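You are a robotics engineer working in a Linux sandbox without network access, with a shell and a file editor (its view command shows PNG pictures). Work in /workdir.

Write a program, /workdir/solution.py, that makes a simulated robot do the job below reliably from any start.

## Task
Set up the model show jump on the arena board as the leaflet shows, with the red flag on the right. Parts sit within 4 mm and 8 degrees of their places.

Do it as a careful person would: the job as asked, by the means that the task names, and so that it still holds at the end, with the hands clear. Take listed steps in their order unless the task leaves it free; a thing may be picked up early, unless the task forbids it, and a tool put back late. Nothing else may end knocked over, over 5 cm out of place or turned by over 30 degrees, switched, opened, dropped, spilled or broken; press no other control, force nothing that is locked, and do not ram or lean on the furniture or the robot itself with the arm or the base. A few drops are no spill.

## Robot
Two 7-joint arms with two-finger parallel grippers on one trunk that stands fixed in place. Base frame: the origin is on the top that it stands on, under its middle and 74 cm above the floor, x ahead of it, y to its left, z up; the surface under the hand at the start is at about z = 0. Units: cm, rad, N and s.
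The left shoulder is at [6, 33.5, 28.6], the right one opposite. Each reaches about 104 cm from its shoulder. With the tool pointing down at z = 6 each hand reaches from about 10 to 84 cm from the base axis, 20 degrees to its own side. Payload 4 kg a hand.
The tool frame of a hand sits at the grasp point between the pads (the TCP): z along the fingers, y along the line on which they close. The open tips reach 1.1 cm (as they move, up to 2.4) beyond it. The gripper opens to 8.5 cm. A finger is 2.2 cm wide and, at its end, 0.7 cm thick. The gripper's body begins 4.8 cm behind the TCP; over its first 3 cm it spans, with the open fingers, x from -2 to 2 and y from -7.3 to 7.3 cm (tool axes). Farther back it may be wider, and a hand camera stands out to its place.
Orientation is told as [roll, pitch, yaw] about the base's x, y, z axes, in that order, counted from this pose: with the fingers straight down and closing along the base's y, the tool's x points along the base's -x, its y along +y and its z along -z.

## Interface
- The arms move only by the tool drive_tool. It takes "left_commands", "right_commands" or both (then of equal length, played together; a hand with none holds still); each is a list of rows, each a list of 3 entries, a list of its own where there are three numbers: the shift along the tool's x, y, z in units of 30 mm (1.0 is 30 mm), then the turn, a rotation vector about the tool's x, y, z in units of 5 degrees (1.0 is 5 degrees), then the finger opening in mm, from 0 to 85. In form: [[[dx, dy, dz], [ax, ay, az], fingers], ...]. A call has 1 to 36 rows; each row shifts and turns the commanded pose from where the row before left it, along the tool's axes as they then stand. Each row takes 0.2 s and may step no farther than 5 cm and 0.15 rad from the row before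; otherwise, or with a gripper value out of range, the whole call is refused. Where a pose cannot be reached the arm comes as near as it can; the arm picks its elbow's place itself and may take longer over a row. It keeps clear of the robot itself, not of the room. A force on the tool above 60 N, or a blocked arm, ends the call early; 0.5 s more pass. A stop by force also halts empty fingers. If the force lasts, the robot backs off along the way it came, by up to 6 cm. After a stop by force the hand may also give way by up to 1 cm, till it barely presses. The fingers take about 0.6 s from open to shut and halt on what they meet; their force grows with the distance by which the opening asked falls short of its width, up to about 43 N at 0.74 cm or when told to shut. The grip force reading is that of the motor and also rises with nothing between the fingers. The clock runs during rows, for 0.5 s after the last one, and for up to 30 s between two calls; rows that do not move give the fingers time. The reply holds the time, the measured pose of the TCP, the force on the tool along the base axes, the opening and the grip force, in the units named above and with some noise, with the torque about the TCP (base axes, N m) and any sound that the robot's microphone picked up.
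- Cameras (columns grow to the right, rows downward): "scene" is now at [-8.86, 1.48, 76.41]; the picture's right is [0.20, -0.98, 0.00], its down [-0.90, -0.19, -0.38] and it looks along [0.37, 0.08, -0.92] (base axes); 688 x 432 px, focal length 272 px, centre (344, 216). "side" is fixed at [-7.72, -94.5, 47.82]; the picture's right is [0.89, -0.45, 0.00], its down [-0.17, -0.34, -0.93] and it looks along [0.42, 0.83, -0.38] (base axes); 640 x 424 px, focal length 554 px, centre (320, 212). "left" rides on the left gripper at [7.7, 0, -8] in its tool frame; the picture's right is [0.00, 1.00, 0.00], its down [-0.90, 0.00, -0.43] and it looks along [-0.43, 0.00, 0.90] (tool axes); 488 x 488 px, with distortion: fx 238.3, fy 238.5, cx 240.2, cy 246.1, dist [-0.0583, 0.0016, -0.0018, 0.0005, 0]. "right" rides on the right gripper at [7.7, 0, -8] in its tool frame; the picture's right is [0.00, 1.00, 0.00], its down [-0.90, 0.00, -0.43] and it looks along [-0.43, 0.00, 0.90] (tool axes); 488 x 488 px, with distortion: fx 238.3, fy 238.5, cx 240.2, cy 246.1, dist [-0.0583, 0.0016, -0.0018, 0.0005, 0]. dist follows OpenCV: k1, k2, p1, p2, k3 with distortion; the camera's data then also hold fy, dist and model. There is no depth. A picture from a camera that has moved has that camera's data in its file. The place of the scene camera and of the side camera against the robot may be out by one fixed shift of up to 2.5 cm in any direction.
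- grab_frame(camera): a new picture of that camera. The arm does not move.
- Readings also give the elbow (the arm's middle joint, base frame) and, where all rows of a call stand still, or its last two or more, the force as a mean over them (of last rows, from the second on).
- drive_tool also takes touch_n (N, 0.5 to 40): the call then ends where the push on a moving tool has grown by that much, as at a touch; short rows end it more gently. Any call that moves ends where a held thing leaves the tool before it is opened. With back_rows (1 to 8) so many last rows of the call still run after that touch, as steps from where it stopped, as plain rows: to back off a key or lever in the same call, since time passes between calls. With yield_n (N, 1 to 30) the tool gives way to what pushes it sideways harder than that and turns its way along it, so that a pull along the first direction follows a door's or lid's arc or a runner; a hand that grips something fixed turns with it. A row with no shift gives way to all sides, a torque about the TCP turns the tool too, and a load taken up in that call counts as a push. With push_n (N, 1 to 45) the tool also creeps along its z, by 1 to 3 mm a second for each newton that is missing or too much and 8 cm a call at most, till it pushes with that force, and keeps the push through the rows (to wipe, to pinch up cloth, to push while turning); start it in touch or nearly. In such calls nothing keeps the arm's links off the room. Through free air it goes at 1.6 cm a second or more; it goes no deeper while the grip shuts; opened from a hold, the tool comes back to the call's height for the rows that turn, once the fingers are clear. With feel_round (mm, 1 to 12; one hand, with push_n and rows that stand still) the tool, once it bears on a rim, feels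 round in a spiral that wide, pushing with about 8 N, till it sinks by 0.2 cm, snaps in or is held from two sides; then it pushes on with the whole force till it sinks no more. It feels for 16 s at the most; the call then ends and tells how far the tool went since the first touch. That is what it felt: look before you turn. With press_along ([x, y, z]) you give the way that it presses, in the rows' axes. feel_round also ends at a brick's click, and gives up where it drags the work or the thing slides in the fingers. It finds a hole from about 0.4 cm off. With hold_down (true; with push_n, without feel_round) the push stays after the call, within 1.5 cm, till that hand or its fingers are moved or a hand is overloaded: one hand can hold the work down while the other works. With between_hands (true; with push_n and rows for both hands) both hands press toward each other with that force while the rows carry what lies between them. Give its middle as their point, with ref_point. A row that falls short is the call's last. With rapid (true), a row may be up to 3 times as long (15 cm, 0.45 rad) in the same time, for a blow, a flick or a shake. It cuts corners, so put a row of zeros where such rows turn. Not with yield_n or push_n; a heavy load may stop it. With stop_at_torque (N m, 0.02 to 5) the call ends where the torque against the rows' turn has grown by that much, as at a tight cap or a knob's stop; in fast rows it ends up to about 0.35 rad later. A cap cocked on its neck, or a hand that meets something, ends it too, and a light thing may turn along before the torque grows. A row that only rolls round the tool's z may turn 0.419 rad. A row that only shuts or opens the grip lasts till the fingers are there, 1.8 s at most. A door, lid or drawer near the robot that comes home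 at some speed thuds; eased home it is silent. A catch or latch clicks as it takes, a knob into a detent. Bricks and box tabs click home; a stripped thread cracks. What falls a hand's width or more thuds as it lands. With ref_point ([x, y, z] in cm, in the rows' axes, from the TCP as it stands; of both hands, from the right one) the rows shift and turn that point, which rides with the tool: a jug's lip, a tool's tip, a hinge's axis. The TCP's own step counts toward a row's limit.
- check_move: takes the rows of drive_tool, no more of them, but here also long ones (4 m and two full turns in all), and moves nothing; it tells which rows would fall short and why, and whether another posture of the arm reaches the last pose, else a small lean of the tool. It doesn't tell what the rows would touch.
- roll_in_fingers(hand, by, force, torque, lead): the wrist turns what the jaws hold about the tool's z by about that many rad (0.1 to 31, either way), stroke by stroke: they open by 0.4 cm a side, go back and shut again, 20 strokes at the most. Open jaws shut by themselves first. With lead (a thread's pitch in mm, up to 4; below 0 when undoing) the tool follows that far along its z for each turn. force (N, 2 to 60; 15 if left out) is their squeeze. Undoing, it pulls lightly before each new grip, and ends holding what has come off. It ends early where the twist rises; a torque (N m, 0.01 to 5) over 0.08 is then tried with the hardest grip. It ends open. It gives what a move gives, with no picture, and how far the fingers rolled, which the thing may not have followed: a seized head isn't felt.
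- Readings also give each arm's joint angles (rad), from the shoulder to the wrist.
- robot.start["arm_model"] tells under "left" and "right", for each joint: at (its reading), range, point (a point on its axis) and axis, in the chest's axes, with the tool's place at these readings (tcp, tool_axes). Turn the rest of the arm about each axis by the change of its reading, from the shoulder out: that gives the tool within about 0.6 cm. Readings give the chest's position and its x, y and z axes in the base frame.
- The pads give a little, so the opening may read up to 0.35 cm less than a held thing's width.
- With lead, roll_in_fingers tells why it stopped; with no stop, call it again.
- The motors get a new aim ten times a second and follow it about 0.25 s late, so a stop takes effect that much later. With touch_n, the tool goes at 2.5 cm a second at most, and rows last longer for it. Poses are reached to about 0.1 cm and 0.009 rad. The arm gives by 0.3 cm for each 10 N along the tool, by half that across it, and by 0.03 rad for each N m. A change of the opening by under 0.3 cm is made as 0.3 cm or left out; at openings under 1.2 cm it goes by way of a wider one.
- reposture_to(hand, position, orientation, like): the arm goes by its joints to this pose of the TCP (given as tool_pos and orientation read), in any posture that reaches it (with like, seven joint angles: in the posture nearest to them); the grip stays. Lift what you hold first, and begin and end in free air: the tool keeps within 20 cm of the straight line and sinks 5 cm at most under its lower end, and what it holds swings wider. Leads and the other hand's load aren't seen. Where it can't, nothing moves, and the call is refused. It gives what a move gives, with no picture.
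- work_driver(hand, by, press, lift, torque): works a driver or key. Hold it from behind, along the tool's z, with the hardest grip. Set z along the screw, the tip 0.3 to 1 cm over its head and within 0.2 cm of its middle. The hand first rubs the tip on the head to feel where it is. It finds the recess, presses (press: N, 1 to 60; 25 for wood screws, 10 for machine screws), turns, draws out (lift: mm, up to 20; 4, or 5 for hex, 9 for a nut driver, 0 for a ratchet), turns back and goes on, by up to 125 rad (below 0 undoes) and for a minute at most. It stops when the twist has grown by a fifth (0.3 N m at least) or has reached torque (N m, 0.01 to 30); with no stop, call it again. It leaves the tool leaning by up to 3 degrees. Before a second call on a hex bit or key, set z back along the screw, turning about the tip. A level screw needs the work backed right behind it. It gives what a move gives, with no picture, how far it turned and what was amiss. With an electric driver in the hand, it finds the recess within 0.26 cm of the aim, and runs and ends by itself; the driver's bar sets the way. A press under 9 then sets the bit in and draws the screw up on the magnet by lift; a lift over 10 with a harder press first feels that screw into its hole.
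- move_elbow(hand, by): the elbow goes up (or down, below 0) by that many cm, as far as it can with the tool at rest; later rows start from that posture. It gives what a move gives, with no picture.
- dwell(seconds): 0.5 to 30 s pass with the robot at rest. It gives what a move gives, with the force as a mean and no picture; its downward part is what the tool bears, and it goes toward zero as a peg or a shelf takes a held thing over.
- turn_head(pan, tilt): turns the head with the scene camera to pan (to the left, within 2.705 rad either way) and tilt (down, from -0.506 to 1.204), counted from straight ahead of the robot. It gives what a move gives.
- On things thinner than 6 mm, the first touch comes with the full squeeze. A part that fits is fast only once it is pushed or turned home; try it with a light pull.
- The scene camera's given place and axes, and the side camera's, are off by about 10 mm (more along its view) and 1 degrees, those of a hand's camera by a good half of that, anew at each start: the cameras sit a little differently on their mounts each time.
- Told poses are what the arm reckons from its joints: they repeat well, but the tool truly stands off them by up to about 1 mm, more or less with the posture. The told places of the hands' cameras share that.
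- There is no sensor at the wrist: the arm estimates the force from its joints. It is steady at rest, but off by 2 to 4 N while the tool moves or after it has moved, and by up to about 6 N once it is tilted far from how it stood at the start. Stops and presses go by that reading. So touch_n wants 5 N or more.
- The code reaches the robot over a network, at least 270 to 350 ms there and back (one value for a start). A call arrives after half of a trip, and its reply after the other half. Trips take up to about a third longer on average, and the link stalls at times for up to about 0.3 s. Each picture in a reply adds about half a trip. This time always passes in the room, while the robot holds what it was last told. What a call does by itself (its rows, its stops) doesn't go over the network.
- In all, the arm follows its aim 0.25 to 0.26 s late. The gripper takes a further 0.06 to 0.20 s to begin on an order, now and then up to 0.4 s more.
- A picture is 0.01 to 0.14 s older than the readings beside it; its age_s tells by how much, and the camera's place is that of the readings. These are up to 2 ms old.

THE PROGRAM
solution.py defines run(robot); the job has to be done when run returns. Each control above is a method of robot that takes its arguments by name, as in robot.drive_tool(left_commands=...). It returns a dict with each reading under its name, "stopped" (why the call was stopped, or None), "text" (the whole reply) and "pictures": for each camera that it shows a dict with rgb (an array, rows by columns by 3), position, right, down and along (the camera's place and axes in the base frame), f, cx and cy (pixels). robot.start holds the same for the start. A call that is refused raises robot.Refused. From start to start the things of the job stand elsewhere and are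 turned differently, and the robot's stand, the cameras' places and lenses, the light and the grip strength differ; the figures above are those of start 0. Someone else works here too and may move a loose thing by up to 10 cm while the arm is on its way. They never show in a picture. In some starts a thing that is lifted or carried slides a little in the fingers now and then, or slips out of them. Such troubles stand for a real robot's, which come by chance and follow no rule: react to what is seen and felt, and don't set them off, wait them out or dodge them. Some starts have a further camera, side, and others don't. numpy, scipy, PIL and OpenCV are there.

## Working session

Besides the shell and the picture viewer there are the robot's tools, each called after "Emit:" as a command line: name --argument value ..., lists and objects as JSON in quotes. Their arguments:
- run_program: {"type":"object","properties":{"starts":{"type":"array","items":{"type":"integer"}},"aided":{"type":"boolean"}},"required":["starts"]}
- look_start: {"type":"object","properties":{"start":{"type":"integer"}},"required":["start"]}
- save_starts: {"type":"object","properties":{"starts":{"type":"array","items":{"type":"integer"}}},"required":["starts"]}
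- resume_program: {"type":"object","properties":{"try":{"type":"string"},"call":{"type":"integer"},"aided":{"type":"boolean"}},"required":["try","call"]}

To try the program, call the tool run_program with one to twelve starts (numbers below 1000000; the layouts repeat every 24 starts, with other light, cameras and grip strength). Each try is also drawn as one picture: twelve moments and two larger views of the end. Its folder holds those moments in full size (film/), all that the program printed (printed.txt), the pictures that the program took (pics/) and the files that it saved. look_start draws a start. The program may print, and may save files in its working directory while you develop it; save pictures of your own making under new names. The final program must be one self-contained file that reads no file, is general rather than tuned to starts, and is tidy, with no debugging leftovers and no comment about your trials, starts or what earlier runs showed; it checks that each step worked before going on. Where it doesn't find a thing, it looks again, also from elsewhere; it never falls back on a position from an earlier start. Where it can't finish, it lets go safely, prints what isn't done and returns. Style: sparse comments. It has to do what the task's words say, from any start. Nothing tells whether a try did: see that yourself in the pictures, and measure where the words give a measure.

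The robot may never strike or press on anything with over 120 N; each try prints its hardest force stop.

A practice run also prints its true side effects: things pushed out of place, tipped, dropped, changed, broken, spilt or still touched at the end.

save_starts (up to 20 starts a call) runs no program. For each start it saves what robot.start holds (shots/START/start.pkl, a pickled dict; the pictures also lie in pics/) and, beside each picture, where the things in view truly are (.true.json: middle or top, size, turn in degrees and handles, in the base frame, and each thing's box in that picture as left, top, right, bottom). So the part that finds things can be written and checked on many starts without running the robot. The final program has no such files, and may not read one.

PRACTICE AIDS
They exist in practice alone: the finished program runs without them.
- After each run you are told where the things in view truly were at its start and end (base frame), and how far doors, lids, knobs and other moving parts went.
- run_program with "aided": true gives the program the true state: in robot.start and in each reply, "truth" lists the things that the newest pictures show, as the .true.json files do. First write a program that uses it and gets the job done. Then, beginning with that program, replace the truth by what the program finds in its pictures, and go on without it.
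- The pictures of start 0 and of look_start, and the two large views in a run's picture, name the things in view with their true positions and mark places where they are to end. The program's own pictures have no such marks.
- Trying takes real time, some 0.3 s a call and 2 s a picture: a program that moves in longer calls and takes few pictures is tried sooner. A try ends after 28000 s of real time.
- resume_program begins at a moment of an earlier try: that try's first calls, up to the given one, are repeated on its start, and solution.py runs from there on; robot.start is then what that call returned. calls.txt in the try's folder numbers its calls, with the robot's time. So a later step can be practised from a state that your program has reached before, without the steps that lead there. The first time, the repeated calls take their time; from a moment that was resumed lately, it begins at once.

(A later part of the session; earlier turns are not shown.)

View /workdir/v/a.png

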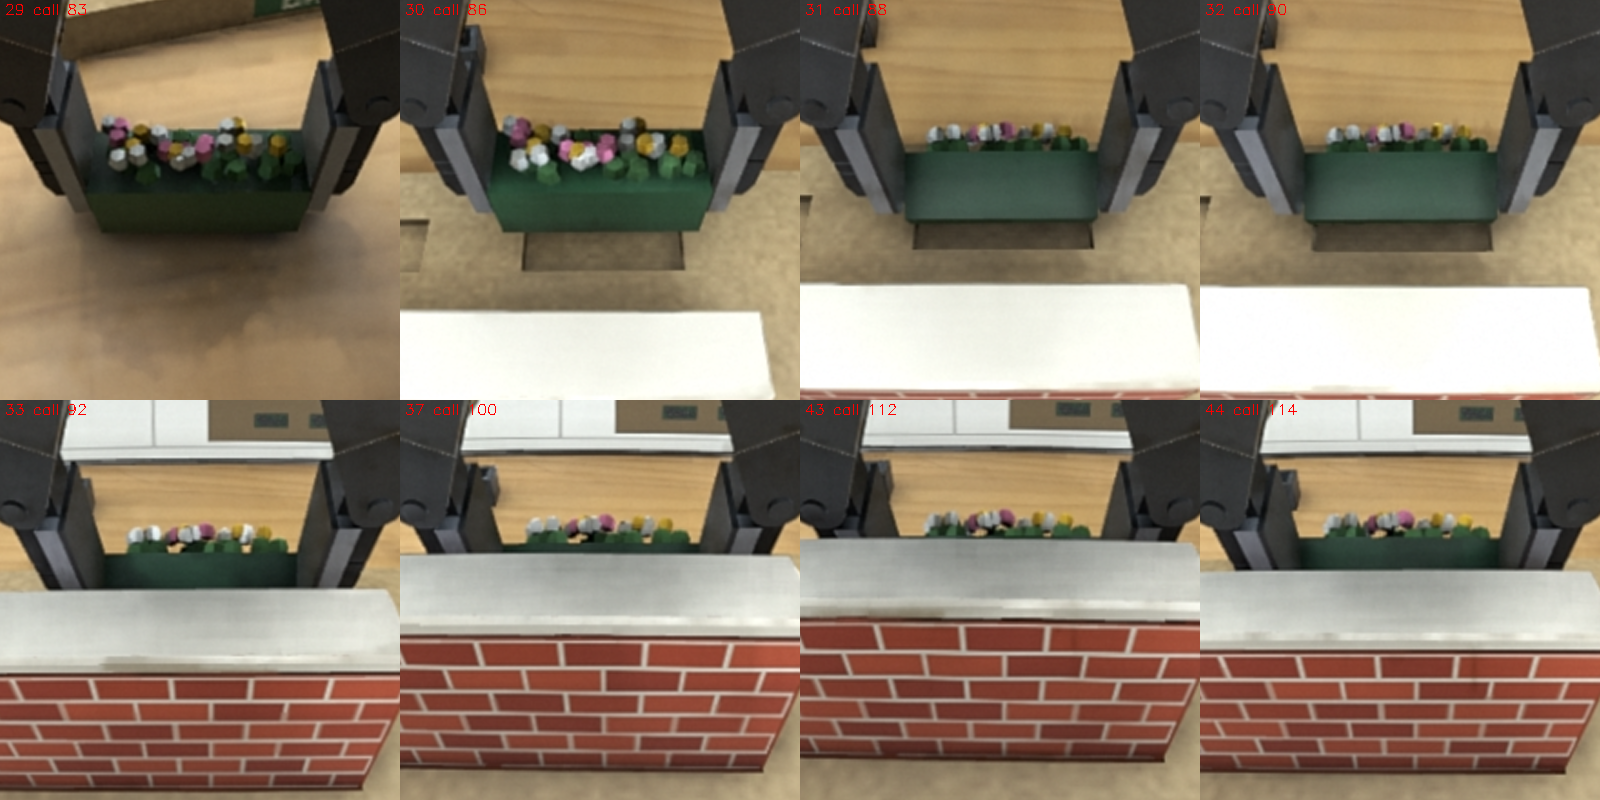

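```bash
cd /workdir && wc -l src/*.py && cat src/80_world.py
```

```text
   191 src/10_geom.py
   121 src/20_arm.py
   218 src/30_fit.py
   157 src/40_kinds.py
   349 src/50_spot.py
    73 src/55_tumble.py
   189 src/60_motion.py
   144 src/70_plan.py
   283 src/80_world.py
   623 src/90_job.py
    22 src/dev_drop.py
    79 src/dev_hook.py
    52 src/explore2.py
    62 src/explore_base.py
    33 src/x_small.py
     1 src/x_survey.py
  2597 total


# ---------------------------------------------------------------- what is known of the bench

def slot(name, kind, at, entry, hover=None):
    """A part's place on the board. It begins to go in at entry above that, and is in free air at hover."""
    return SimpleNamespace(name=name, kind=kind, at=at, entry=entry, hover=hover or entry + 3, filled=False,
                           T=None, cost=0.0, onward=None)


def leaflet_steps():
    """The slots in the leaflet's order. The board's x is to the right as seen from the planters' side."""
    sides = {1: 'right', -1: 'left'}
    recess = BOARD_TOP - RECESS_FLOOR
    steps = [[slot('the wall', WALL, flat(0, 0, RECESS_FLOOR), recess)],
             [slot(f'the {sides[s]} planter', PLANTER, flat(s * PLANTER_X, PLANTER_Y, RECESS_FLOOR), recess) for s in sides]]
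    steps += [[slot(f'the {sides[s]} {size} standard', STANDARD[size], flat(s * SOCKET_X, y, SOCKET_FLOOR),
                    BOARD_TOP - SOCKET_FLOOR) for s in sides] for size, y in SOCKET_Y.items()]
    steps += [[slot(f'the cup on the {sides[s]} {size} standard', CUP,
                    flat(s * SOCKET_X, y, SOCKET_FLOOR + SHOULDER[size], np.pi * (s > 0)), POST_TOP[size] - SHOULDER[size])
               for size, y in SOCKET_Y.items() for s in sides]]
    steps += [[slot(f'the {POLE[size].name}', POLE[size], flat(0, y, SOCKET_FLOOR + SHOULDER[size] + POLE_ON_CUP),
                    1.3, POST_TOP[size] - SHOULDER[size] + 1.5)] for size, y in SOCKET_Y.items()]
    top = SOCKET_FLOOR + POST_TOP['tall']
    return steps + [[slot(f'the {FLAG[s].name}', FLAG[s], flat(s * SOCKET_X, SOCKET_Y['tall'], top - FLAG_DEPTH, np.pi * (s < 0)),
                          FLAG_DEPTH)] for s in sides]


class Thing:
    """A loose part, as last seen.

    A doubtful one wasn't recognised there lately, but still counts as an obstacle. A rough one may lie anyhow.
    """

    def __init__(self, kind, T, error, view=None, lead=1.0, rough=False):
        self.kind, self.T, self.error, self.view, self.lead, self.rough = kind, T, error, view, lead, rough
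        self.doubt, self.likeness = False, kind.shape

    @property
    def solid(self):
        return self.kind.solid.at(self.T)

    @property
    def middle(self):
        return place(self.T, self.kind.middle)

    def stand(self):
        """The piece of the rack or of the poles' cradle that it rests in."""
        ground = flat(*self.T[:2, 3], 0, heading(self.T))
        if self.kind in STANDARD.values() and self.T[2, 2] > 0.95 and abs(self.T[2, 3] - RACK_FLOOR) < 0.3:
            return [box(5.4, 5.4, (0, 1.7)).at(ground)]
        if self.kind in POLE.values() and abs(self.T[2, 3] - 0.6 - CRADLE_FLOOR) < 0.3:
            return [join([box(17, 6.6, (0, 0.5))] + [box((x, x + 1.6), 5.2, (0, 2.2)) for x in (-8.5, 6.9)]).at(ground)]
        return []


def sighting_error(view, point):
    sight = point - view.eye
    return view.slop + 1.2 * (sight @ sight) / max(-sight[2], 0.4 * np.linalg.norm(sight)) / view.f[0]


def refind(view, thing, blocks, slack, fallen):
    """A part's pose and lead if it shows within about slack of where it was."""
    kind, T = thing.kind, thing.T
    steps = np.array([0, 1, -1, 2, -2]) * max(slack, 0.5)
    moves = np.array(list(itertools.product(steps, steps, steps / max(kind.radius, 2.5))))
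    tried, merits = climb(view, kind, turned(T[None], thing.middle[None], moves)[0], 3, (0.7, 0.35, 0.2, 0.1))
    poses = [T] + list(tried[merits >= merits.max() - 0.2 * abs(merits.max())])
    T, edges, lead = best_fit(view, kind, poses, blocks, 0.5, fallen, thing)
    if edges > 0.45 and looks_right(view, kind, T, 0.25, edges):
        return T, lead
    T, edges = settle(view, kind, thing.T, blocks, 0.3)
    return (T, thing.lead) if edges > 0.52 and not (thing.doubt or unlike(kind, T, thing.T, 0.4)) else (None, 0)


class World:
    def __init__(self):
        self.board = self.house = self.leaflet = None
        self.steps = leaflet_steps()
        self.slots = [s for step in self.steps for s in step]
        self.loose, self.stands, self.fallen, self.lost = [], [], set(), {}
        self.unseen = bench_grid(5)

    def placed(self):
        return [s.kind.solid.at(self.board @ s.at) for s in self.slots if s.filled]

    def things(self, but=()):
        stands = self.stands + [stand for t in self.loose for stand in t.stand()]
        return join([BOARD.solid.at(self.board)] + self.placed() + stands + [t.solid for t in self.loose if t not in but])

    def fixtures(self, margin):
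        solids = [TRUNK.grown(0.7)]
        if self.house is not None:
            solids.append(box(400, (-5 - margin, 40), (0, 200)).at(self.house))
        if self.leaflet is not None:
            solids.append(LEAFLET.solid.at(self.leaflet).grown(margin))
        return join(solids)

    def on_bench(self, p):
        near = (np.linalg.norm(p, axis=-1) < 90) & (np.linalg.norm(p, axis=-1) > 4) & (p[..., 0] > -30)
        if self.house is None or self.leaflet is None:
            return near
        along = place(inv(self.house), p) - (inv(self.house) @ self.leaflet)[0, 3] * X
        x, y, _ = np.moveaxis(place(inv(self.leaflet), p), -1, 0)
        return near & (along[..., 1] < -3) & (np.abs(along[..., 0]) < 78) & ((np.abs(x) > 21) | (y < 0))

    def levels(self, p):
        beyond = (np.abs(place(inv(self.board), p)[:2]) - BOARD.solid.h[0, :2]).max()
        return [0.0] * bool(beyond > -2) + [BOARD_TOP] * bool(beyond < 1)

    def lacking(self):
        return [kind for kind in KIT if sum(t.kind is kind and not t.doubt for t in self.loose) < self.wanted(kind)]

    def wanted(self, kind):
        return sum(s.kind is kind and not s.filled for s in self.slots)

    def prepare(self, view, known=None):
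        """Judges a picture's colours, and which pixels the robot and the known solids leave clear."""
        view.colours = colour_maps(view, None if self.board is None else BOARD.solid.at(self.board))
        covers = [view.robot] + [solid.grown(0.3) for solid in known or []]
        if known is not None and self.leaflet is not None:
            covers.append(LEAFLET.solid.first().at(self.leaflet).grown(0.7))
        view.clear = ~silhouette(view, join(covers))

    def see_room(self, view):
        """Finds the house wall and the leaflet before it; once both are known, only refines them."""
        self.prepare(view)
        house = find_house(view, None if self.leaflet is None else self.house)
        leaflet = None if house is None else find_leaflet(view, house, view.robot, self.leaflet)
        if leaflet is not None:
            self.house, self.leaflet = house, leaflet

    def landmarks(self, focus):
        """The board with what stands on it; its edges thin out away from a point."""
        parts = [(BOARD, np.eye(4))] + [(s.kind, s.at) for s in self.slots if s.filled]
        solid = join([kind.solid.at(at) for kind, at in parts])
        points, tangents, shares = [], [], []
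        for kind, at in parts:
            points.append(place(at, kind.shape.points))
            tangents.append(kind.shape.tangents @ at[:3, :3].T)
            others = [k.solid.at(T).grown(0.2) for k, T in parts[1:] if T is not at]
            free = ~join(others).holds(points[-1]) if others else np.ones(len(points[-1]))
            inner = (np.abs(points[-1][:, :2]) < BOARD.solid.h[0, :2] - 0.1).all(1)
            shares.append(free * np.where(inner & (kind is BOARD), 1.5, 0.4))
        points, tangents, shares = (np.concatenate(a) for a in (points, tangents, shares))
        keep = thinned(shares * (0.3 + 1 / (1 + ((points - focus) ** 2).sum(1) / 30)))
        return SimpleNamespace(shape=Edges(solid, points[keep], tangents[keep]), middle=BOARD.middle, radius=BOARD.radius)

    def see_board(self, view, focus, anew=False):
        """The board's pose as a picture shows it, most truly near a point of it; None if it isn't about where it was."""
        marks, blocks = self.landmarks(focus), join([view.robot] + [t.solid for t in self.loose])
        shifts = 0.15 * np.array(list(itertools.product(range(-8, 9), range(-8, 9), [0])))
        moved = sweep(view, marks.shape, self.board, blocks, self.board @ pose(focus), shifts, Z, 0.05)
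        near, far = (settle(view, marks, T, blocks, 0.3) for T in (self.board, moved))
        T, score = far if far[1] > near[1] + 0.05 else near
        if anew and score <= 0.5:
            self.prepare(view)
            T = find_board(view, blocks, 0.1, self.board)
            T, score = (None, 0) if T is None else settle(view, marks, T, blocks, 0.3)
        if score > 0.5:
            self.board = flat(*T[:2, 3], 0, heading(T))
            return T

    def observe(self, view):
        """Follows the known parts in a picture and spots the lacking ones."""
        self.prepare(view, self.placed())
        if view.slop < 0.5:
            seen = (colour_at(view, self.unseen, None) & colour_at(view, self.unseen + 3 * Z, None)
                    & view.inside(view.project(self.unseen), 30) & (np.linalg.norm(self.unseen - view.eye, axis=1) < 48))
            self.unseen = self.unseen[~seen]
        for thing in sorted(self.loose, key=lambda t: np.linalg.norm(t.middle - view.eye)):
            self.track(view, thing)
        blocks = join([view.robot] + self.placed() + [t.solid for t in self.loose if not t.doubt])
        for kind, T, lead in spot_parts(view, self.lacking(), self.levels, self.on_bench, blocks, self.fallen):
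            self.add(Thing(kind, T, sighting_error(view, T[:3, 3]), view, lead, kind in self.fallen))
        for old in [t for t in self.loose if t.doubt]:
            if sum(t.kind is old.kind and not t.doubt and t.error < 0.35 for t in self.loose) >= self.wanted(old.kind):
                self.remove(old)

    def track(self, view, thing):
        kind, error = thing.kind, sighting_error(view, thing.middle)
        (whole,), (clear,), _ = agreement(view, kind, thing.T)
        if clear > max(0.3 * whole, 30) and error < max(1.3 * thing.error, 0.35):
            blocks = join([view.robot] + self.placed() + [t.solid for t in self.loose if t is not thing and not t.doubt])
            T, lead = refind(view, thing, blocks, thing.error + error, kind in self.fallen)
            if T is not None:
                if error < 1.3 * thing.error or unlike(kind, T, thing.T, 2 * error + 0.3):
                    thing.T, thing.error, thing.view = T, error * (whole / clear) ** 0.5, view
                thing.doubt, thing.lead = False, lead
            elif clear > 0.6 * whole:
                self.mistrust(thing)
                place_ = silhouette(view, thing.solid) & view.clear
                if place_.any() and view.colours[place_, COLOURS.index('wood')].mean() > 0.85:
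                    self.remove(thing)
        if not thing.doubt:
            view.clear &= ~silhouette(view, thing.solid.grown(0.25 + (thing.view is not view) * error))

    def mistrust(self, thing):
        if not thing.doubt:
            thing.doubt = True
            self.lose(thing.kind, thing.middle)
            if self.fallen:
                self.fallen.add(thing.kind)

    def lose(self, kind, point, radius=16):
        """The bench round a point has to be looked at again."""
        self.lost[kind] = point * [1, 1, 0]
        grid = bench_grid(5)
        self.unseen = np.unique(np.vstack([self.unseen, grid[np.linalg.norm(grid - self.lost[kind], axis=1) < radius]]), axis=0)

    def add(self, new):
        """Takes in a newly spotted part, in place of doubtful ones that it accounts for."""
        for old in [t for t in self.loose if t.doubt and t.kind is new.kind and t.solid.gap(new.solid, 0) < 0]:
            self.remove(old)
        self.loose.append(new)

    def remove(self, thing):
        self.loose.remove(thing)
        self.stands += thing.stand() if thing.error < 0.5 else []

    def see_slot(self, view, board, place_):
        """Whether a picture shows a part in its slot; None if it doesn't show enough."""
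        kind, T = place_.kind, board @ place_.at
        others = join([view.robot] + [s.kind.solid.at(board @ s.at) for s in self.slots if s.filled and s is not place_])
        blocks = others + BOARD.solid.at(board)
        if len(shown_edges(view, kind.shape, inv(view.T) @ T, blocks.at(inv(view.T)))[0]) < 25:
            return None
        found, score = settle(view, kind, T, blocks, 0.3, 0.01)
        if kind is PLANTER:
            poses = [found] + [settle(view, kind, F, blocks, 0.3, 0.01)[0] for F in rivals(kind, found, True)]
            costs = misfits(view, kind, poses, ~silhouette(view, others.grown(0.1)))
            score *= costs[0] < costs.min() + 0.3
        return bool(score > 0.45 and apart(found, T) < 0.35 and angle(found, T) < rad(7))


def pads_of(arm):
    return pose((tip_reach(arm.width) - 1.0) * Z)


def gripper(arm):
    return (finger_solid(arm.width) + PALM).grown(0.15).at(arm.tool)


def fit_hold(view, arm, hold, shapes, blocks):
    """The held part's pose in the tool's frame near a guess, and how well the shapes fit; it stays between the pads."""
    def held(x):
        return pads_of(arm) @ nudge(x) @ inv(pads_of(arm)) @ hold

    fit = fit_edges([(view, shape, blocks) for shape in shapes], lambda x: [inv(view.T) @ arm.tool @ held(x)] * len(shapes),
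                    [0.08, 0.12, 0.08, 0.005, 0.012, 0.005], [4, 3, 2, 1.5, 1.5])
    return held(fit.x), 0.75 * fit.score[0] + 0.25 * fit.score[-1]


def likeness(view, kind, T, blocks):
    """The edges that a picture shows on a part, in its own frame, with no direction outweighing the others."""
    solid, eye = kind.shape.solid.grown(0.07), place(inv(T), view.eye)
    J = view.contrast()
    v, u = np.nonzero(silhouette(view, solid.at(T)) & (J[..., 0] + J[..., 2] > 0.65))
    xx, xy, yy = J[v, u].T
    turn = np.arctan2(2 * xy, xx - yy) / 2
    uv, normal = np.column_stack([u, v]), np.column_stack([np.cos(turn), np.sin(turn)])
    off, strength = edges_across(view, uv, normal, 1.5)
    keep = (np.abs(off) < 0.55) & (strength > 8) & view.inside(uv, 6)
    if not keep.any():
        return kind.shape
    uv, along = (uv + off[:, None] * normal)[keep], normal[keep, ::-1] * [1, -1]
    ways = view.rays(uv) @ T[:3, :3]
    hit, points, _ = solid.cast(eye, ways)
    hit[hit] = ~blocks.grown(0.08).hides(view.eye, place(T, points[hit]))
    bins = np.rint(turn[keep][hit] / rad(45)).astype(int) % 4
    hit[hit] = thinned(60 / np.bincount(bins, minlength=4)[bins])
    return Edges(kind.shape.solid, points[hit], unit(view.rays(uv + along) @ T[:3, :3] - ways)[hit])


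def see_load(view, arm, things):
    """The held part's pose in the tool's frame, and how well its likeness fits; it may have slid or turned."""
    shapes, blocks = [arm.load.likeness, arm.load.kind.shape], gripper(arm) + things
    still = fit_hold(view, arm, arm.hold, shapes, blocks)
    start = shifted(arm.hold, (still[0] - arm.hold)[1, 3] * Y)
    slides = 0.12 * np.array(list(itertools.product(range(-10, 11), [0], range(-6, 17))))
    T = sweep(view, shapes[0], arm.tool @ start, blocks, arm.tool @ pads_of(arm), slides, Y, 0.35)
    slid = fit_hold(view, arm, inv(arm.tool) @ T, shapes, blocks)
    return slid if slid[1] > still[1] + 0.05 else still
```

```bash
cd /workdir && sed -n 1,420p src/90_job.py
```

```text
# ---------------------------------------------------------------- the job

def vantage(target, azimuth, lean, height):
    """The tool pose whose camera looks at a point from a height."""
    R = spin(Z * azimuth) @ spin(-Y * lean) @ DOWN
    along = R @ CAMERA_ALONG
    return pose(target + along * (height - target[2]) / along[2] - R @ CAMERA_AT, R)


def spot(T, cost=0.0, onward=None):
    """A place on the bare bench, as a goal; onward() tells the cost of going on from there."""
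    return SimpleNamespace(kind=None, T=T, hover=4.0, cost=cost, onward=onward)


def persist(step, *arguments):
    for _ in range(2):
        try:
            return step(*arguments)
        except Trouble as trouble:
            print(f'Trying again: {trouble}.')
    return step(*arguments)


class Job:
    def __init__(self, robot):
        self.robot, self.world = robot, World()
        self.arms = [Arm(robot, name) for name in HANDS]
        self.scene_mount, self.margin = np.eye(4), 5.0
        self.busy, self.view, self.overview = None, None, None
        self.failed, self.unsure = [], []
        self.rng = np.random.default_rng(0)

    # ---- getting about and looking

    def other(self, arm):
        return self.arms[arm is self.arms[0]]

    def space(self, arm, but=(), high=False, parked=False):
        world, other = self.world, self.other(arm)
        body = other.rest.body if parked else other.body()
        unknown = [k for k in STANDARD.values() if k in world.lacking() and not (arm.load and arm.load.kind is k)]
        floor = OVER_ALL_PARTS if high or unknown else OVER_LOW_PARTS
        return Space(arm.kin, world.things(but), world.fixtures(self.margin) + body.grown(1.2), floor)

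    def choose_rest(self, arm):
        """A high, folded pose, as far round to the arm's own side as the house wall allows."""
        for azimuth in np.sign(arm.kin.shoulder[1]) * rad(np.arange(-40, 101, 10)):
            T = flat(*arm.kin.shoulder[:2], 50, azimuth) @ pose(26 * X, spin(Z * np.pi) @ DOWN)
            hand = hand_solid(8.5).at(T)
            if hand.gap(self.world.fixtures(self.margin), 2) >= 2 or not arm.rest:
                body = join([arm.kin.base, arm.kin.links(arm.kin.solve(T, 0)[0][0]), hand])
                arm.rest = SimpleNamespace(T=T, body=body)
            else:
                break

    def park(self, arm):
        if apart(arm.tool, arm.rest.T) > 2:
            arm.travel(arm.rest.T, self.space(arm, high=True))

    def use(self, arm):
        self.park(self.other(arm))
        self.busy = arm

    def look(self, arm=None):
        camera = arm.name if arm else 'scene'
        view = View(self.robot.grab_frame(camera=camera)['pictures'][camera], arm.mount if arm else self.scene_mount)
        view.slop, view.tool = (0.0, arm.tool) if arm else (0.8, None)
        parts = [TRUNK] + [a.body() for a in self.arms if a is not arm]
        parts = [join(parts).grown(0.8)]
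        if arm:
            parts += [(arm.kin.base + arm.kin.links(arm.q)).grown(0.5), (finger_solid(arm.width).grown(0.2) + PALM).at(arm.tool)]
            parts += [arm.load.kind.solid.at(arm.tool @ arm.hold).grown(0.25)] if arm.load else []
        view.robot = join(parts)
        self.view = view
        return view

    def vantages(self, arm, target, points):
        """Tool poses to look at a target from, each with its lean and the points that it would show."""
        fixed = join([TRUNK, self.other(arm).rest.body, arm.kin.base] + [s.grown(-0.1) for s in self.world.placed()])
        start = self.rng.uniform(0, 0.5)
        for azimuth, lean, height in itertools.product(start + rad(np.arange(0, 360, 30)), rad([0, 20, -20, 35]), (32, 38)):
            T = vantage(target, azimuth, lean, height)
            if stretch(arm.kin, T) < 1:
                eye = place(T, CAMERA_AT)
                shows = unit(points - eye) @ T[:3, :3] @ CAMERA_ALONG > np.cos(rad(40))
                shows[shows] = ~(fixed + (finger_solid(8.5) + PALM).at(T)).hides(eye, points[shows])
                yield SimpleNamespace(arm=arm, T=T, target=target, shows=shows, cost=abs(lean) + 0.03 * (height - 32))

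    def look_from(self, options):
        """Goes to the first of the vantages that can be reached and takes a picture."""
        spaces = {arm: self.space(arm, high=True, parked=True) for arm in self.arms}
        for option in options:
            arm, space = option.arm, spaces[option.arm]
            hand = hand_solid(8.5).at(option.T)
            if lowest(hand) < OVER_ALL_PARTS + 1 or hand.gap(space.things, 3) < 3 or hand.gap(space.column, 1) < 1:
                continue
            if any(cost < 0.8 for _, cost in space.postures(option.T[None])):
                self.use(arm)
                arm.opening = 8.5
                try:
                    arm.travel(option.T, self.space(arm, high=True))
                except Trouble:
                    continue
                return self.look(arm)

    def look_at(self, target, points):
        """A picture of the first point with as many of the others as may be."""
        options = [v for arm in self.arms for v in self.vantages(arm, target, points) if v.shows[0]]
        most = max([v.shows.sum() for v in options], default=1)
        options.sort(key=lambda v: v.cost + 0.3 * (v.arm is not self.busy) - 2 * v.shows.sum() / most + self.rng.uniform(0, 0.2))
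        return self.look_from(options)

    # ---- finding things

    def survey(self):
        world = self.world
        pan, tilt = self.robot.start['head pan, tilt']
        for by in (0, 0.5, -0.5, 0):
            if by or self.view:
                self.robot.turn_head(pan=pan + by, tilt=tilt)
            if world.leaflet is None or world.board is None:
                world.see_room(self.look())
                world.board = find_board(self.view, self.view.robot, 1.5) if world.board is None else world.board
            if not by and world.leaflet is not None and world.board is not None:
                break
        if world.board is None:
            raise Trouble("the board wasn't found")
        for arm in self.arms:
            self.choose_rest(arm)
        views = [view for arm in self.arms for view in persist(self.calibrate, arm)]
        persist(self.park, self.busy)
        self.calibrate_scene(self.look())
        self.margin = 1.2
        for arm in self.arms:
            self.choose_rest(arm)
        for view in views + [self.overview]:
            world.observe(view)
        persist(self.search, lambda: not world.lacking(), world.board[:3, 3])

    def calibrate(self, arm):
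        """Finds how the hand's camera truly sits, from pictures of the board from several sides."""
        world = self.world
        points = place(world.board, BOARD.shape.points[::8])
        options = [v for x in (-7, 7) for v in self.vantages(arm, place(world.board, (x, 0, BOARD_TOP)), points)]
        views, boards = [], []
        for _ in range(8):
            def cost(v):
                turns_from = [angle(v.T, view.tool) for view in views]
                if not views:
                    return 2 * v.cost - 3 * v.shows.mean() + 0.1 * angle(v.T, arm.tool)
                same_end = np.linalg.norm(v.target - views[-1].on_level(views[-1].centre, BOARD_TOP)) < 7
                return 2 * v.cost - 3 * v.shows.mean() + 2 * max(1.1 - min(turns_from), 0) + 0.1 * turns_from[-1] + same_end
            options.sort(key=cost)
            view = self.look_from(options)
            if view is None:
                break
            options = [v for v in options if angle(v.T, view.tool) > 0.1]
            world.prepare(view)
            T = find_board(view, view.robot, 0.7, world.board)
            if T is not None:
                views.append(view)
                boards.append(T)
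            if len(views) == 4:
                break
        if len(views) < 3:
            raise Trouble(f"the {arm.name} camera didn't see the board")
        arm.mount, world.board = fit_mount(views, boards)
        return views

    def calibrate_scene(self, view):
        world = self.world
        world.prepare(view)
        T = find_board(view, view.robot, 1.5, world.board)
        if T is not None:
            self.scene_mount = fit_mount([view], [T], world.board)[0]
        world.see_room(view)
        self.overview = view

    def search(self, found, near, radius=np.inf):
        """Looks over the bench, outward from a point, till found() or till all of it has been seen."""
        world = self.world
        while not found():
            points = world.unseen[world.on_bench(world.unseen) & (np.linalg.norm(world.unseen - near, axis=1) < radius)]
            if not len(points):
                return False
            bare = colour_at(self.overview, points[:, None] + bench_grid(1, 3.6), 'wood').mean(1) > 0.97
            points = points[np.argsort(np.linalg.norm(points - near, axis=1) + 50 * bare * (radius == np.inf))]
            close = points[np.linalg.norm(points - points[0], axis=1) < 32]
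            view = self.look_at((points[0] + close.mean(0)) / 2, close + 2 * Z)
            if view:
                world.observe(view)
            world.unseen = world.unseen[np.linalg.norm(world.unseen - points[0], axis=1) > (1 if view else 8)]
        return True

    def look_over_all(self):
        self.park(self.busy)
        self.overview = self.look()
        self.world.observe(self.overview)

    def examine(self, thing):
        """Pins down a part that may lie anyhow, from several sides; forgets it if the pictures don't bear it out."""
        world, kind, middle = self.world, thing.kind, thing.middle
        known = world.placed() + [t.solid for t in world.loose if t is not thing and not (t.doubt or t.rough)]
        blocks = join(known + [BOARD.solid.at(world.board)])
        points = np.vstack([place(thing.T, kind.corners), middle + (0.3 * kind.radius + 1) * Z])
        options = [v for arm in self.arms for v in self.vantages(arm, middle, points) if v.shows.mean() > 0.4]
        views, found = [], None

        def cost(v):
            sight = unit(place(v.T, CAMERA_AT) - middle)
            alike = max((sight @ unit(view.eye - middle) for view in views), default=0)
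            return (0.5 * v.cost + 0.5 * (v.arm is not self.busy) + 0.1 * angle(v.T, v.arm.tool)
                    - 2 * v.shows.mean() + 8 * max(alike - 0.8, 0))

        while len(views) < 5 and not (found and found.lead > 0.4):
            view = self.look_from(sorted(options, key=cost))
            if view is None:
                break
            world.prepare(view, known)
            views.append(view)
            if len(views) > 2:
                T, edges, lead = triangulate(views, kind, thing.T, (thing.view or view).eye, blocks)
                if sum(e > 0.5 and looks_right(v, kind, T, 0.25, e) for v, e in zip(views, edges)) > 1:
                    found = Thing(kind, T, 0.2, views[edges.argmax()], lead)
        world.remove(thing)
        if found:
            world.loose.append(found)
        else:
            world.lose(kind, middle)

    def find(self, kind):
        """All the loose parts of a kind: a missing one is looked for where it was lost, then everywhere."""
        world = self.world

        def found():
            return kind not in world.lacking()

        near = world.lost.get(kind, world.board[:3, 3])
        for again in range(6):
            if again in (3, 5):
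                self.look_over_all()
            self.search(found, near, 18 if again < 3 else np.inf)
            for thing in sorted(world.loose, key=lambda t: t.doubt):
                if thing.kind is kind and (thing.rough or thing.doubt and kind in world.fallen):
                    self.examine(thing)
            if found():
                return [t for t in world.loose if t.kind is kind and not t.doubt]
            world.fallen.add(kind)
            world.lose(kind, near, 16 if again < 2 else np.inf)
        raise Unfound(f"a {kind.name} wasn't found")

    # ---- bringing a part to its place

    def reluctance(self, arm, tool, thing=None):
        cost = 2.5 * sum(a is arm and apart(T, tool) < 1.5 and angle(T, tool) < 0.3 for a, T in self.failed)
        if thing is None:
            return cost
        there = apart(backed_off(tool), arm.tool) < 2 and angle(tool, arm.tool) < 0.15
        leaning = 0.3 < thing.T[2, 2] < 0.9
        return cost + 0.4 * (arm is not self.busy) + 0.1 * angle(tool, arm.tool) - 0.7 * there - 3 * leaning

    def plan(self, things, goals, limit=np.inf, gone=()):
        spaces = {(arm, thing): self.space(arm, [thing, *gone], parked=True) for arm in self.arms for thing in things}
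        return best_plan(self.arms, things, goals, lambda *key: spaces[key], self.reluctance, limit)

    def free_spots(self, kind, R):
        """Poses on bare bench for a part turned by R, well within reach."""
        world, spots = self.world, []
        around = world.things() + world.fixtures(self.margin + 3)
        grid = bench_grid(4, 62)
        reach = np.array([np.linalg.norm(grid[:, :2] - arm.kin.shoulder[:2], axis=1) for arm in self.arms])
        for p in grid[np.argsort(np.maximum(np.abs(reach - 46).max(0), 8) + 0.1 * np.abs(reach - 46).min(0))]:
            if any(np.linalg.norm(p[:2] - T[:2, 3]) < 7 for T in spots):
                continue
            for yaw in rad(np.arange(0, 360, 45)):
                T = flat(*p, yaw) @ kind.resting(R, 0.0)
                solid = kind.solid.at(T)
                ground = solid.grown(2).corners().reshape(-1, 3) * [1, 1, 0]
                if solid.gap(around, 5) >= 4.5 and colour_at(self.overview, ground, 'wood').mean() > 0.8:
                    spots.append(T)
            if len(spots) >= 20:
                break
        return spots

    def hemmed_in(self, kind, T):
        """Whether the jump, built as far as it will be at a part's turn, would keep both hands from it."""
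        world = self.world
        before = world.slots[:max(i for i, s in enumerate(world.slots) if s.kind is kind)]
        jump = join([BOARD.solid] + [s.kind.solid.at(s.at).grown(0.5) for s in before]).at(world.board)
        spaces = [Space(arm.kin, jump, world.fixtures(self.margin), 0) for arm in self.arms]
        return jump.gap(kind.solid.at(T), 15) < 15 and not within_grasp(spaces, kind, T)

    def moving_aside(self, thing):
        spots = self.free_spots(thing.kind, thing.kind.nearest_rest(thing.T))
        return self.plan([thing], [spot(T) for T in spots if not self.hemmed_in(thing.kind, T)])

    def by_stages(self, things, slots, gone=()):
        """A plan straight to a slot; else to a spot on the bench on the way there, turning a fallen part up in steps."""
        def onward(T, goals, limit):
            plan = self.plan([Thing(kind, T, 0)], goals, limit, [*things, *gone])
            return max(plan.cost, 0) if plan else np.inf

        kind, goals = things[0].kind, slots
        best = self.plan(things, slots, DIRECT_LIMIT, gone)
        tipped = kind.rests[1:] if any(t.T[2, 2] < 0.9 for t in things) else []
        for rests, limit in ((UPRIGHT, DIRECT_LIMIT - 1), (tipped, np.inf), (tipped, np.inf)):
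            if rests and not best:
                spots = [T for R in rests for T in self.free_spots(kind, R)]
                goals = goals + [spot(T, 1.5, cache(partial(onward, T, goals, limit))) for T in spots]
                best = self.plan(things, goals, np.inf, gone)
        return best

    def choose(self, things, slots):
        """The next move toward filling a slot, or None. Parts that are in the way, or would be out of reach later, go first."""
        for s in slots:
            s.T = self.world.board @ s.at
        targets = join([t.solid for t in things] + [s.kind.solid.at(s.T) for s in slots])
        others = sorted((t for t in self.world.loose if t not in things and not t.doubt), key=lambda t: t.solid.gap(targets, 8))
        near = [t for t in others if t.solid.gap(targets, 8) < 8]
        best = first(self.moving_aside(t) for t in others if self.hemmed_in(t.kind, t.T)) or self.by_stages(things, slots)
        if not best and near and self.by_stages(things, slots, near):
            best = first(map(self.moving_aside, near))
        return best

    def drag_clear(self, thing):
        """Presses the shut tips on a part that can't be gripped where it lies and draws it away; tells whether it could."""
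        spaces = [self.space(arm, [thing], parked=True) for arm in self.arms]
        for i, tool, shift in drags(spaces, thing.kind, thing.T, self.world.levels):
            arm = self.arms[i]
            if self.reluctance(arm, tool):
                continue
            self.failed.append((arm, tool))
            self.use(arm)
            arm.opening = 0.0
            arm.travel(backed_off(tool), self.space(arm), [tool, shifted(tool, shift)])
            thing.rough, thing.view = True, None
            if not arm.move(backed_off(tool, 0.6), 0.5, touch_n=9) and arm.move(shifted(tool, -0.5 * Z), 0.12, touch_n=5):
                start = arm.tool
                arm.move(shifted(arm.aim, shift - 0.1 * Z), 0.4, touch_n=14)
                thing.T = shifted(thing.T, (arm.tool - start)[:3, 3] * [1, 1, 0])
            clear = shifted(arm.aim, 0.5 * Z)
            arm.drive([clear] + line(clear, backed_off(clear), 1.5))
            return True
        return False

    def approach(self, slots):
        """Brings a hand over a part and looks, till the plan rests on a close, fresh picture."""
        world, kind = self.world, slots[0].kind
        for _ in range(10):
            things = self.find(kind)
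            plan = self.choose(things, slots)
            if plan is None:
                if any(map(self.drag_clear, things)):
                    continue
                for thing in things:
                    world.mistrust(thing)
                raise Trouble(f'no way to take the {kind.name}')
            arm, thing, tool = plan.arm, plan.thing, plan.grasp.tool
            if thing.rough:
                self.examine(thing)
                continue
            if (thing.view is self.view and self.view.tool is arm.tool and apart(arm.tool, backed_off(tool)) < 2.5
                    and angle(arm.tool, tool) < 0.2):
                if thing.lead > 0.2:
                    return plan
                world.observe(self.look_at(thing.middle, thing.middle[None]) or self.look(arm))
                continue
            self.use(arm)
            arm.opening = max(plan.opening, 5.0)
            try:
                arm.travel(backed_off(tool), self.space(arm), [tool] + lift_poses(tool))
            except Trouble:
                self.failed.append((arm, tool))
                continue
            thing.error = max(thing.error, 0.3)
            world.observe(self.look(arm))
            if thing.view is not self.view and thing in world.loose:
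                self.failed.append((arm, tool))
                world.mistrust(thing)
        raise Trouble(f"the {kind.name} wasn't seen well enough to take")

    def study(self, arm, thing, hold):
        """How a gripped part sits in the fingers, or None if it isn't there; notes its likeness unless it is hidden."""
        view, others = self.look(arm), self.world.things([thing])
        thing.likeness = thing.kind.shape
        if hidden(thing.kind, arm.tool, hold, others) > 0.45:
            return hold
        hold, fit = fit_hold(view, arm, hold, [thing.kind.shape], gripper(arm) + others)
        if fit > 0.35:
            thing.likeness = likeness(view, thing.kind, arm.tool @ hold, gripper(arm) + others)
            return hold

    def take(self, plan):
        arm, thing, grasp = plan.arm, plan.thing, plan.grasp
        arm.opening, hold = plan.opening, None
        arm.drive(line(arm.aim, backed_off(grasp.tool), 1) + [backed_off(grasp.tool)] * 2)
        if not arm.move(grasp.tool, 0.45, touch_n=9):
            arm.set_fingers(grasp.width - 0.8)
            off = inv(arm.tool) @ grasp.tool
            if abs(arm.width - grasp.width) < 0.25:
                hold = self.study(arm, thing, pose(off[:3, 3] * [1, 0, 1], spin(rotvec(off[:3, :3]) * Y)) @ grasp.hold)
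        if hold is None:
            arm.set_fingers(plan.opening)
            arm.move(backed_off(grasp.tool))
            self.failed.append((arm, grasp.tool))
            thing.view, thing.error = None, 1.0
            raise Trouble(f'the fingers missed the {thing.kind.name}')
        self.world.remove(thing)
        arm.load, arm.hold = thing, hold
        up, back = (T @ inv(grasp.tool) @ arm.aim for T in lift_poses(grasp.tool))
        arm.drive(line(arm.aim, up, 0.5) + [up] + line(up, back, 1.5))

    def let_go(self, arm):
        arm.move(shifted(arm.aim, 0.05 * Z))
        arm.load = None
        arm.set_fingers(arm.width + 0.8)
        clear = backed_off(arm.aim, 2)
        arm.drive(line(arm.aim, clear, 0.7) + line(clear, backed_off(arm.aim), 1.7))
```

```bash
cd /workdir && sed -n 420,630p src/90_job.py
```

```text
        arm.drive(line(arm.aim, clear, 0.7) + line(clear, backed_off(arm.aim), 1.7))

    def lower(self, arm, tool, entry):
        """Lowers the load toward a tool pose, slowly where it enters and lands; tells whether it touched."""
        foot = place(arm.hold, arm.load.kind.foot)
        if angle(arm.tool, tool) < min(rad(0.8), 0.04 / np.linalg.norm(foot - foot.mean(0), axis=1).max()):
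            tool = shifted(arm.tool, place(tool, foot.mean(0)) - place(arm.tool, foot.mean(0)))
        aim = tool @ inv(arm.tool) @ arm.aim
        heights = [(arm.aim - aim)[2, 3]]
        while heights[-1] > -0.6:
            heights.append(heights[-1] - (0.12 if heights[-1] < 0.5 or abs(heights[-1] - entry) < 0.6 else 0.35))
        poses = [shifted(aim, height * Z) for height in heights]
        return arm.drive(line(arm.aim, poses[0], 0.5) + poses, touch_n=6)

    def bring(self, arm, tool, hover):
        try:
            arm.travel(shifted(tool, hover * Z), self.space(arm), [tool])
        except Blocked:
            self.failed.append((arm, tool))
            raise

    def put_down(self, arm, T):
        for _ in range(2):
            tool = T @ inv(arm.hold)
            self.bring(arm, tool, 4.0)
            with suppress(Trouble):
                self.check_hold(arm, self.look(arm))
            if angle(tool, T @ inv(arm.hold)) < rad(3):
                break
        self.lower(arm, T @ inv(arm.hold), 0.0)
        self.world.loose.append(Thing(arm.load.kind, T, 0.5, rough=T[2, 2] < 0.9))
        self.let_go(arm)
        self.world.observe(self.look(arm))

    def check_hold(self, arm, view):
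        things = self.world.things()
        hold, fit = see_load(view, arm, things)
        covered = hidden(arm.load.kind, arm.tool, arm.hold, things)
        if fit > 0.4 and covered < 0.7:
            arm.hold = hold
        elif fit < 0.3 and covered < 0.25:
            raise Trouble(f"the {arm.load.kind.name} wasn't made out in the fingers")

    def sight_slot(self, plan):
        """The tool pose that would seat the load, from one picture of both it and the board."""
        arm, goal, view = plan.arm, plan.goal, self.look(plan.arm)
        self.check_hold(arm, view)
        view.robot += goal.kind.solid.at(arm.tool @ arm.hold).grown(0.15)
        board = self.world.see_board(view, goal.at[:3, 3] + goal.entry * Z)
        if board is None:
            raise Trouble("the board wasn't where it had been")
        return board @ goal.at @ plan.turn @ inv(arm.hold)

    def poise(self, plan, tool):
        """Brings the load just over its slot, looking till it stands right; gives the tool pose that would seat it."""
        arm, goal, kind = plan.arm, plan.goal, plan.goal.kind
        for _ in range(4):
            slid = unlike(kind, arm.hold, plan.grasp.hold, 0.3)
            if slid and setting(self.space(arm), kind, arm, tool @ arm.hold, goal.entry) == np.inf:
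                raise Trouble(f'the {kind.name} has slid too far in the fingers')
            over = shifted(tool, (goal.entry + 0.9) * Z)
            rise = lowest(kind.solid.at(over @ arm.hold)) - lowest(kind.solid.at(arm.tool @ arm.hold))
            up, across = shifted(arm.aim, max(rise, 0) * Z), shifted(over, max(-rise, 0) * Z)
            met = arm.drive(line(arm.aim, up, 0.5) + line(up, across, 1.0) + line(across, over, 0.7), touch_n=9)
            before, tool = tool, self.sight_slot(plan)
            if not met and not unlike(kind, before @ arm.hold, tool @ arm.hold, 0.4):
                return tool
        raise Trouble(f"the {kind.name} didn't come to rest over its place")

    def standing_off(self, arm, tool):
        """How far the load's foot is above the seat that a tool pose gives it, and how far beside it."""
        foot = place(arm.hold, arm.load.kind.foot)
        off = place(arm.tool, foot) - place(tool, foot)
        return min(off[:, 2].max(), off[:, 2].mean() + 0.15), np.linalg.norm(off[:, :2].mean(0))

    def fit_in(self, plan):
        """Seats the load in its slot. One that lands on the rim is lifted and aimed anew, or feels its way in."""
        arm, goal, world = plan.arm, plan.goal, self.world
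        tool = world.board @ goal.at @ plan.turn @ inv(arm.hold)
        for _ in range(3):
            self.bring(arm, tool, goal.hover)
            self.unsure = [goal] + [s for s in world.slots if s.filled]
            before, tool = tool, self.sight_slot(plan)
            if apart(before, tool) < 1.5:
                break
        home = min(0.45, 0.55 * goal.entry)
        for attempt in range(7):
            tool = self.poise(plan, tool)
            aside = spin(2.4 * attempt * Z) @ X * 0.04 * np.sqrt(max(attempt - 1, 0))
            if not self.lower(arm, shifted(tool, aside), goal.entry):
                break
            tool = self.sight_slot(plan)
            above, beside = self.standing_off(arm, tool)
            entered = above < goal.entry - 0.45
            if above > home and goal.kind not in POLE.values() and (entered or attempt and goal.kind not in STANDARD.values()):
                feel = {} if entered else {'feel_round': 2}
                arm.drive([arm.aim] * 4, push_n=9, press_along=(-arm.aim[2, :3]).tolist(), **feel)
                tool = self.sight_slot(plan)
                above, beside = self.standing_off(arm, tool)
            if above < home and beside < 0.35:
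                self.let_go(arm)
                goal.filled, self.unsure = True, []
                self.inspect([goal], self.look(arm))
                return
        self.failed += [(arm, tool), (arm, plan.grasp.tool)]
        raise Trouble(f"{goal.name} didn't go home")

    def inspect(self, slots, view=None):
        """Checks in pictures whether slots are filled; tells whether all is as believed, and corrects what isn't."""
        world, open_, against = self.world, list(slots), {s.name: 0 for s in slots}
        for _ in range(3 + len(slots) // 3):
            if not open_:
                break
            points = np.array([s.at[:3, 3] + (2 * s.kind.middle[2] + 0.7) * Z for s in open_])
            focus = (points[0] + points.mean(0)) / 2
            view = view or self.look_at(place(world.board, focus), place(world.board, points))
            board = view and world.see_board(view, focus, anew=True)
            for s in list(open_) if board is not None else []:
                there = world.see_slot(view, board, s)
                against[s.name] = 0 if there == s.filled else against[s.name] + (there is not None)
                if there == s.filled or against[s.name] > 1:
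                    open_ = [other for other in open_ if other is not s]
            view = None
        wrong = [s for s in slots if against[s.name]]
        for s in wrong:
            s.filled = not s.filled
            if not s.filled:
                world.fallen.add(s.kind)
                world.lose(s.kind, place(world.board, s.at[:3, 3]))
        return not wrong

    def set_aside(self, arm):
        """Puts the load on bare bench, with the tips as low as they can go."""
        kind = arm.load.kind
        space, spots = self.space(arm), self.free_spots(kind, kind.nearest_rest(arm.tool @ arm.hold))
        for lift, T in itertools.product((0, 0.4, 1.0), spots):
            T = shifted(T, lift * Z)
            if not self.reluctance(arm, T @ inv(arm.hold)) and setting(space, kind, arm, T, 4.0) < np.inf:
                return self.put_down(arm, T)
        raise Trouble(f'there is no spot to put the {kind.name} down')

    def recover(self):
        """Empties the hands after a trouble, and checks what may have changed on the board."""
        for arm in self.arms:
            if arm.load and arm.width < arm.opening + 0.25:
                self.world.fallen.add(arm.load.kind)
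                self.world.lose(arm.load.kind, arm.tool[:3, 3])
                if np.linalg.norm((arm.tool - self.world.board)[:2, 3]) < 25 + arm.load.kind.radius:
                    self.unsure = self.unsure or [s for s in self.world.slots if s.filled]
                arm.load = None
            elif arm.load:
                self.set_aside(arm)
        self.inspect(self.unsure)
        self.unsure = []

    def build(self):
        world, troubles = self.world, 0
        for _ in range(80):
            try:
                self.recover()
                slots = first([s for s in step if not s.filled] for step in world.steps)
                if slots is None:
                    if self.inspect(world.slots):
                        return
                    continue
                plan = self.approach(slots)
                self.take(plan)
                if plan.goal.kind:
                    self.fit_in(plan)
                    troubles = 0
                else:
                    self.put_down(plan.arm, plan.goal.T @ plan.turn)
            except Unfound:
                if self.inspect(slots):
                    raise
            except Trouble as trouble:
                troubles += 1
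                if troubles > 8:
                    raise
                print(f'Trying again: {trouble}.')

    def withdraw(self, arm):
        """Sets down whatever the hand still holds, and clears the bench."""
        try:
            if arm.load:
                arm.move(shifted(arm.aim, -lowest(arm.carried().at(arm.tool)) * Z), 0.3, touch_n=6)
                self.let_go(arm)
            if arm.rest:
                self.park(arm)
        except (Trouble, Halt) as trouble:
            print(f'While withdrawing: {trouble}.')


def run(robot):
    job = Job(robot)
    try:
        job.survey()
        job.build()
    except (Trouble, Halt) as trouble:
        print(f'Stopping: {trouble}.')
    for arm in job.arms:
        job.withdraw(arm)
    undone = [s.name for s in job.world.slots if not s.filled]
    print('Not done: ' + ', '.join(undone) + '.' if undone else 'The jump is set up.')
```

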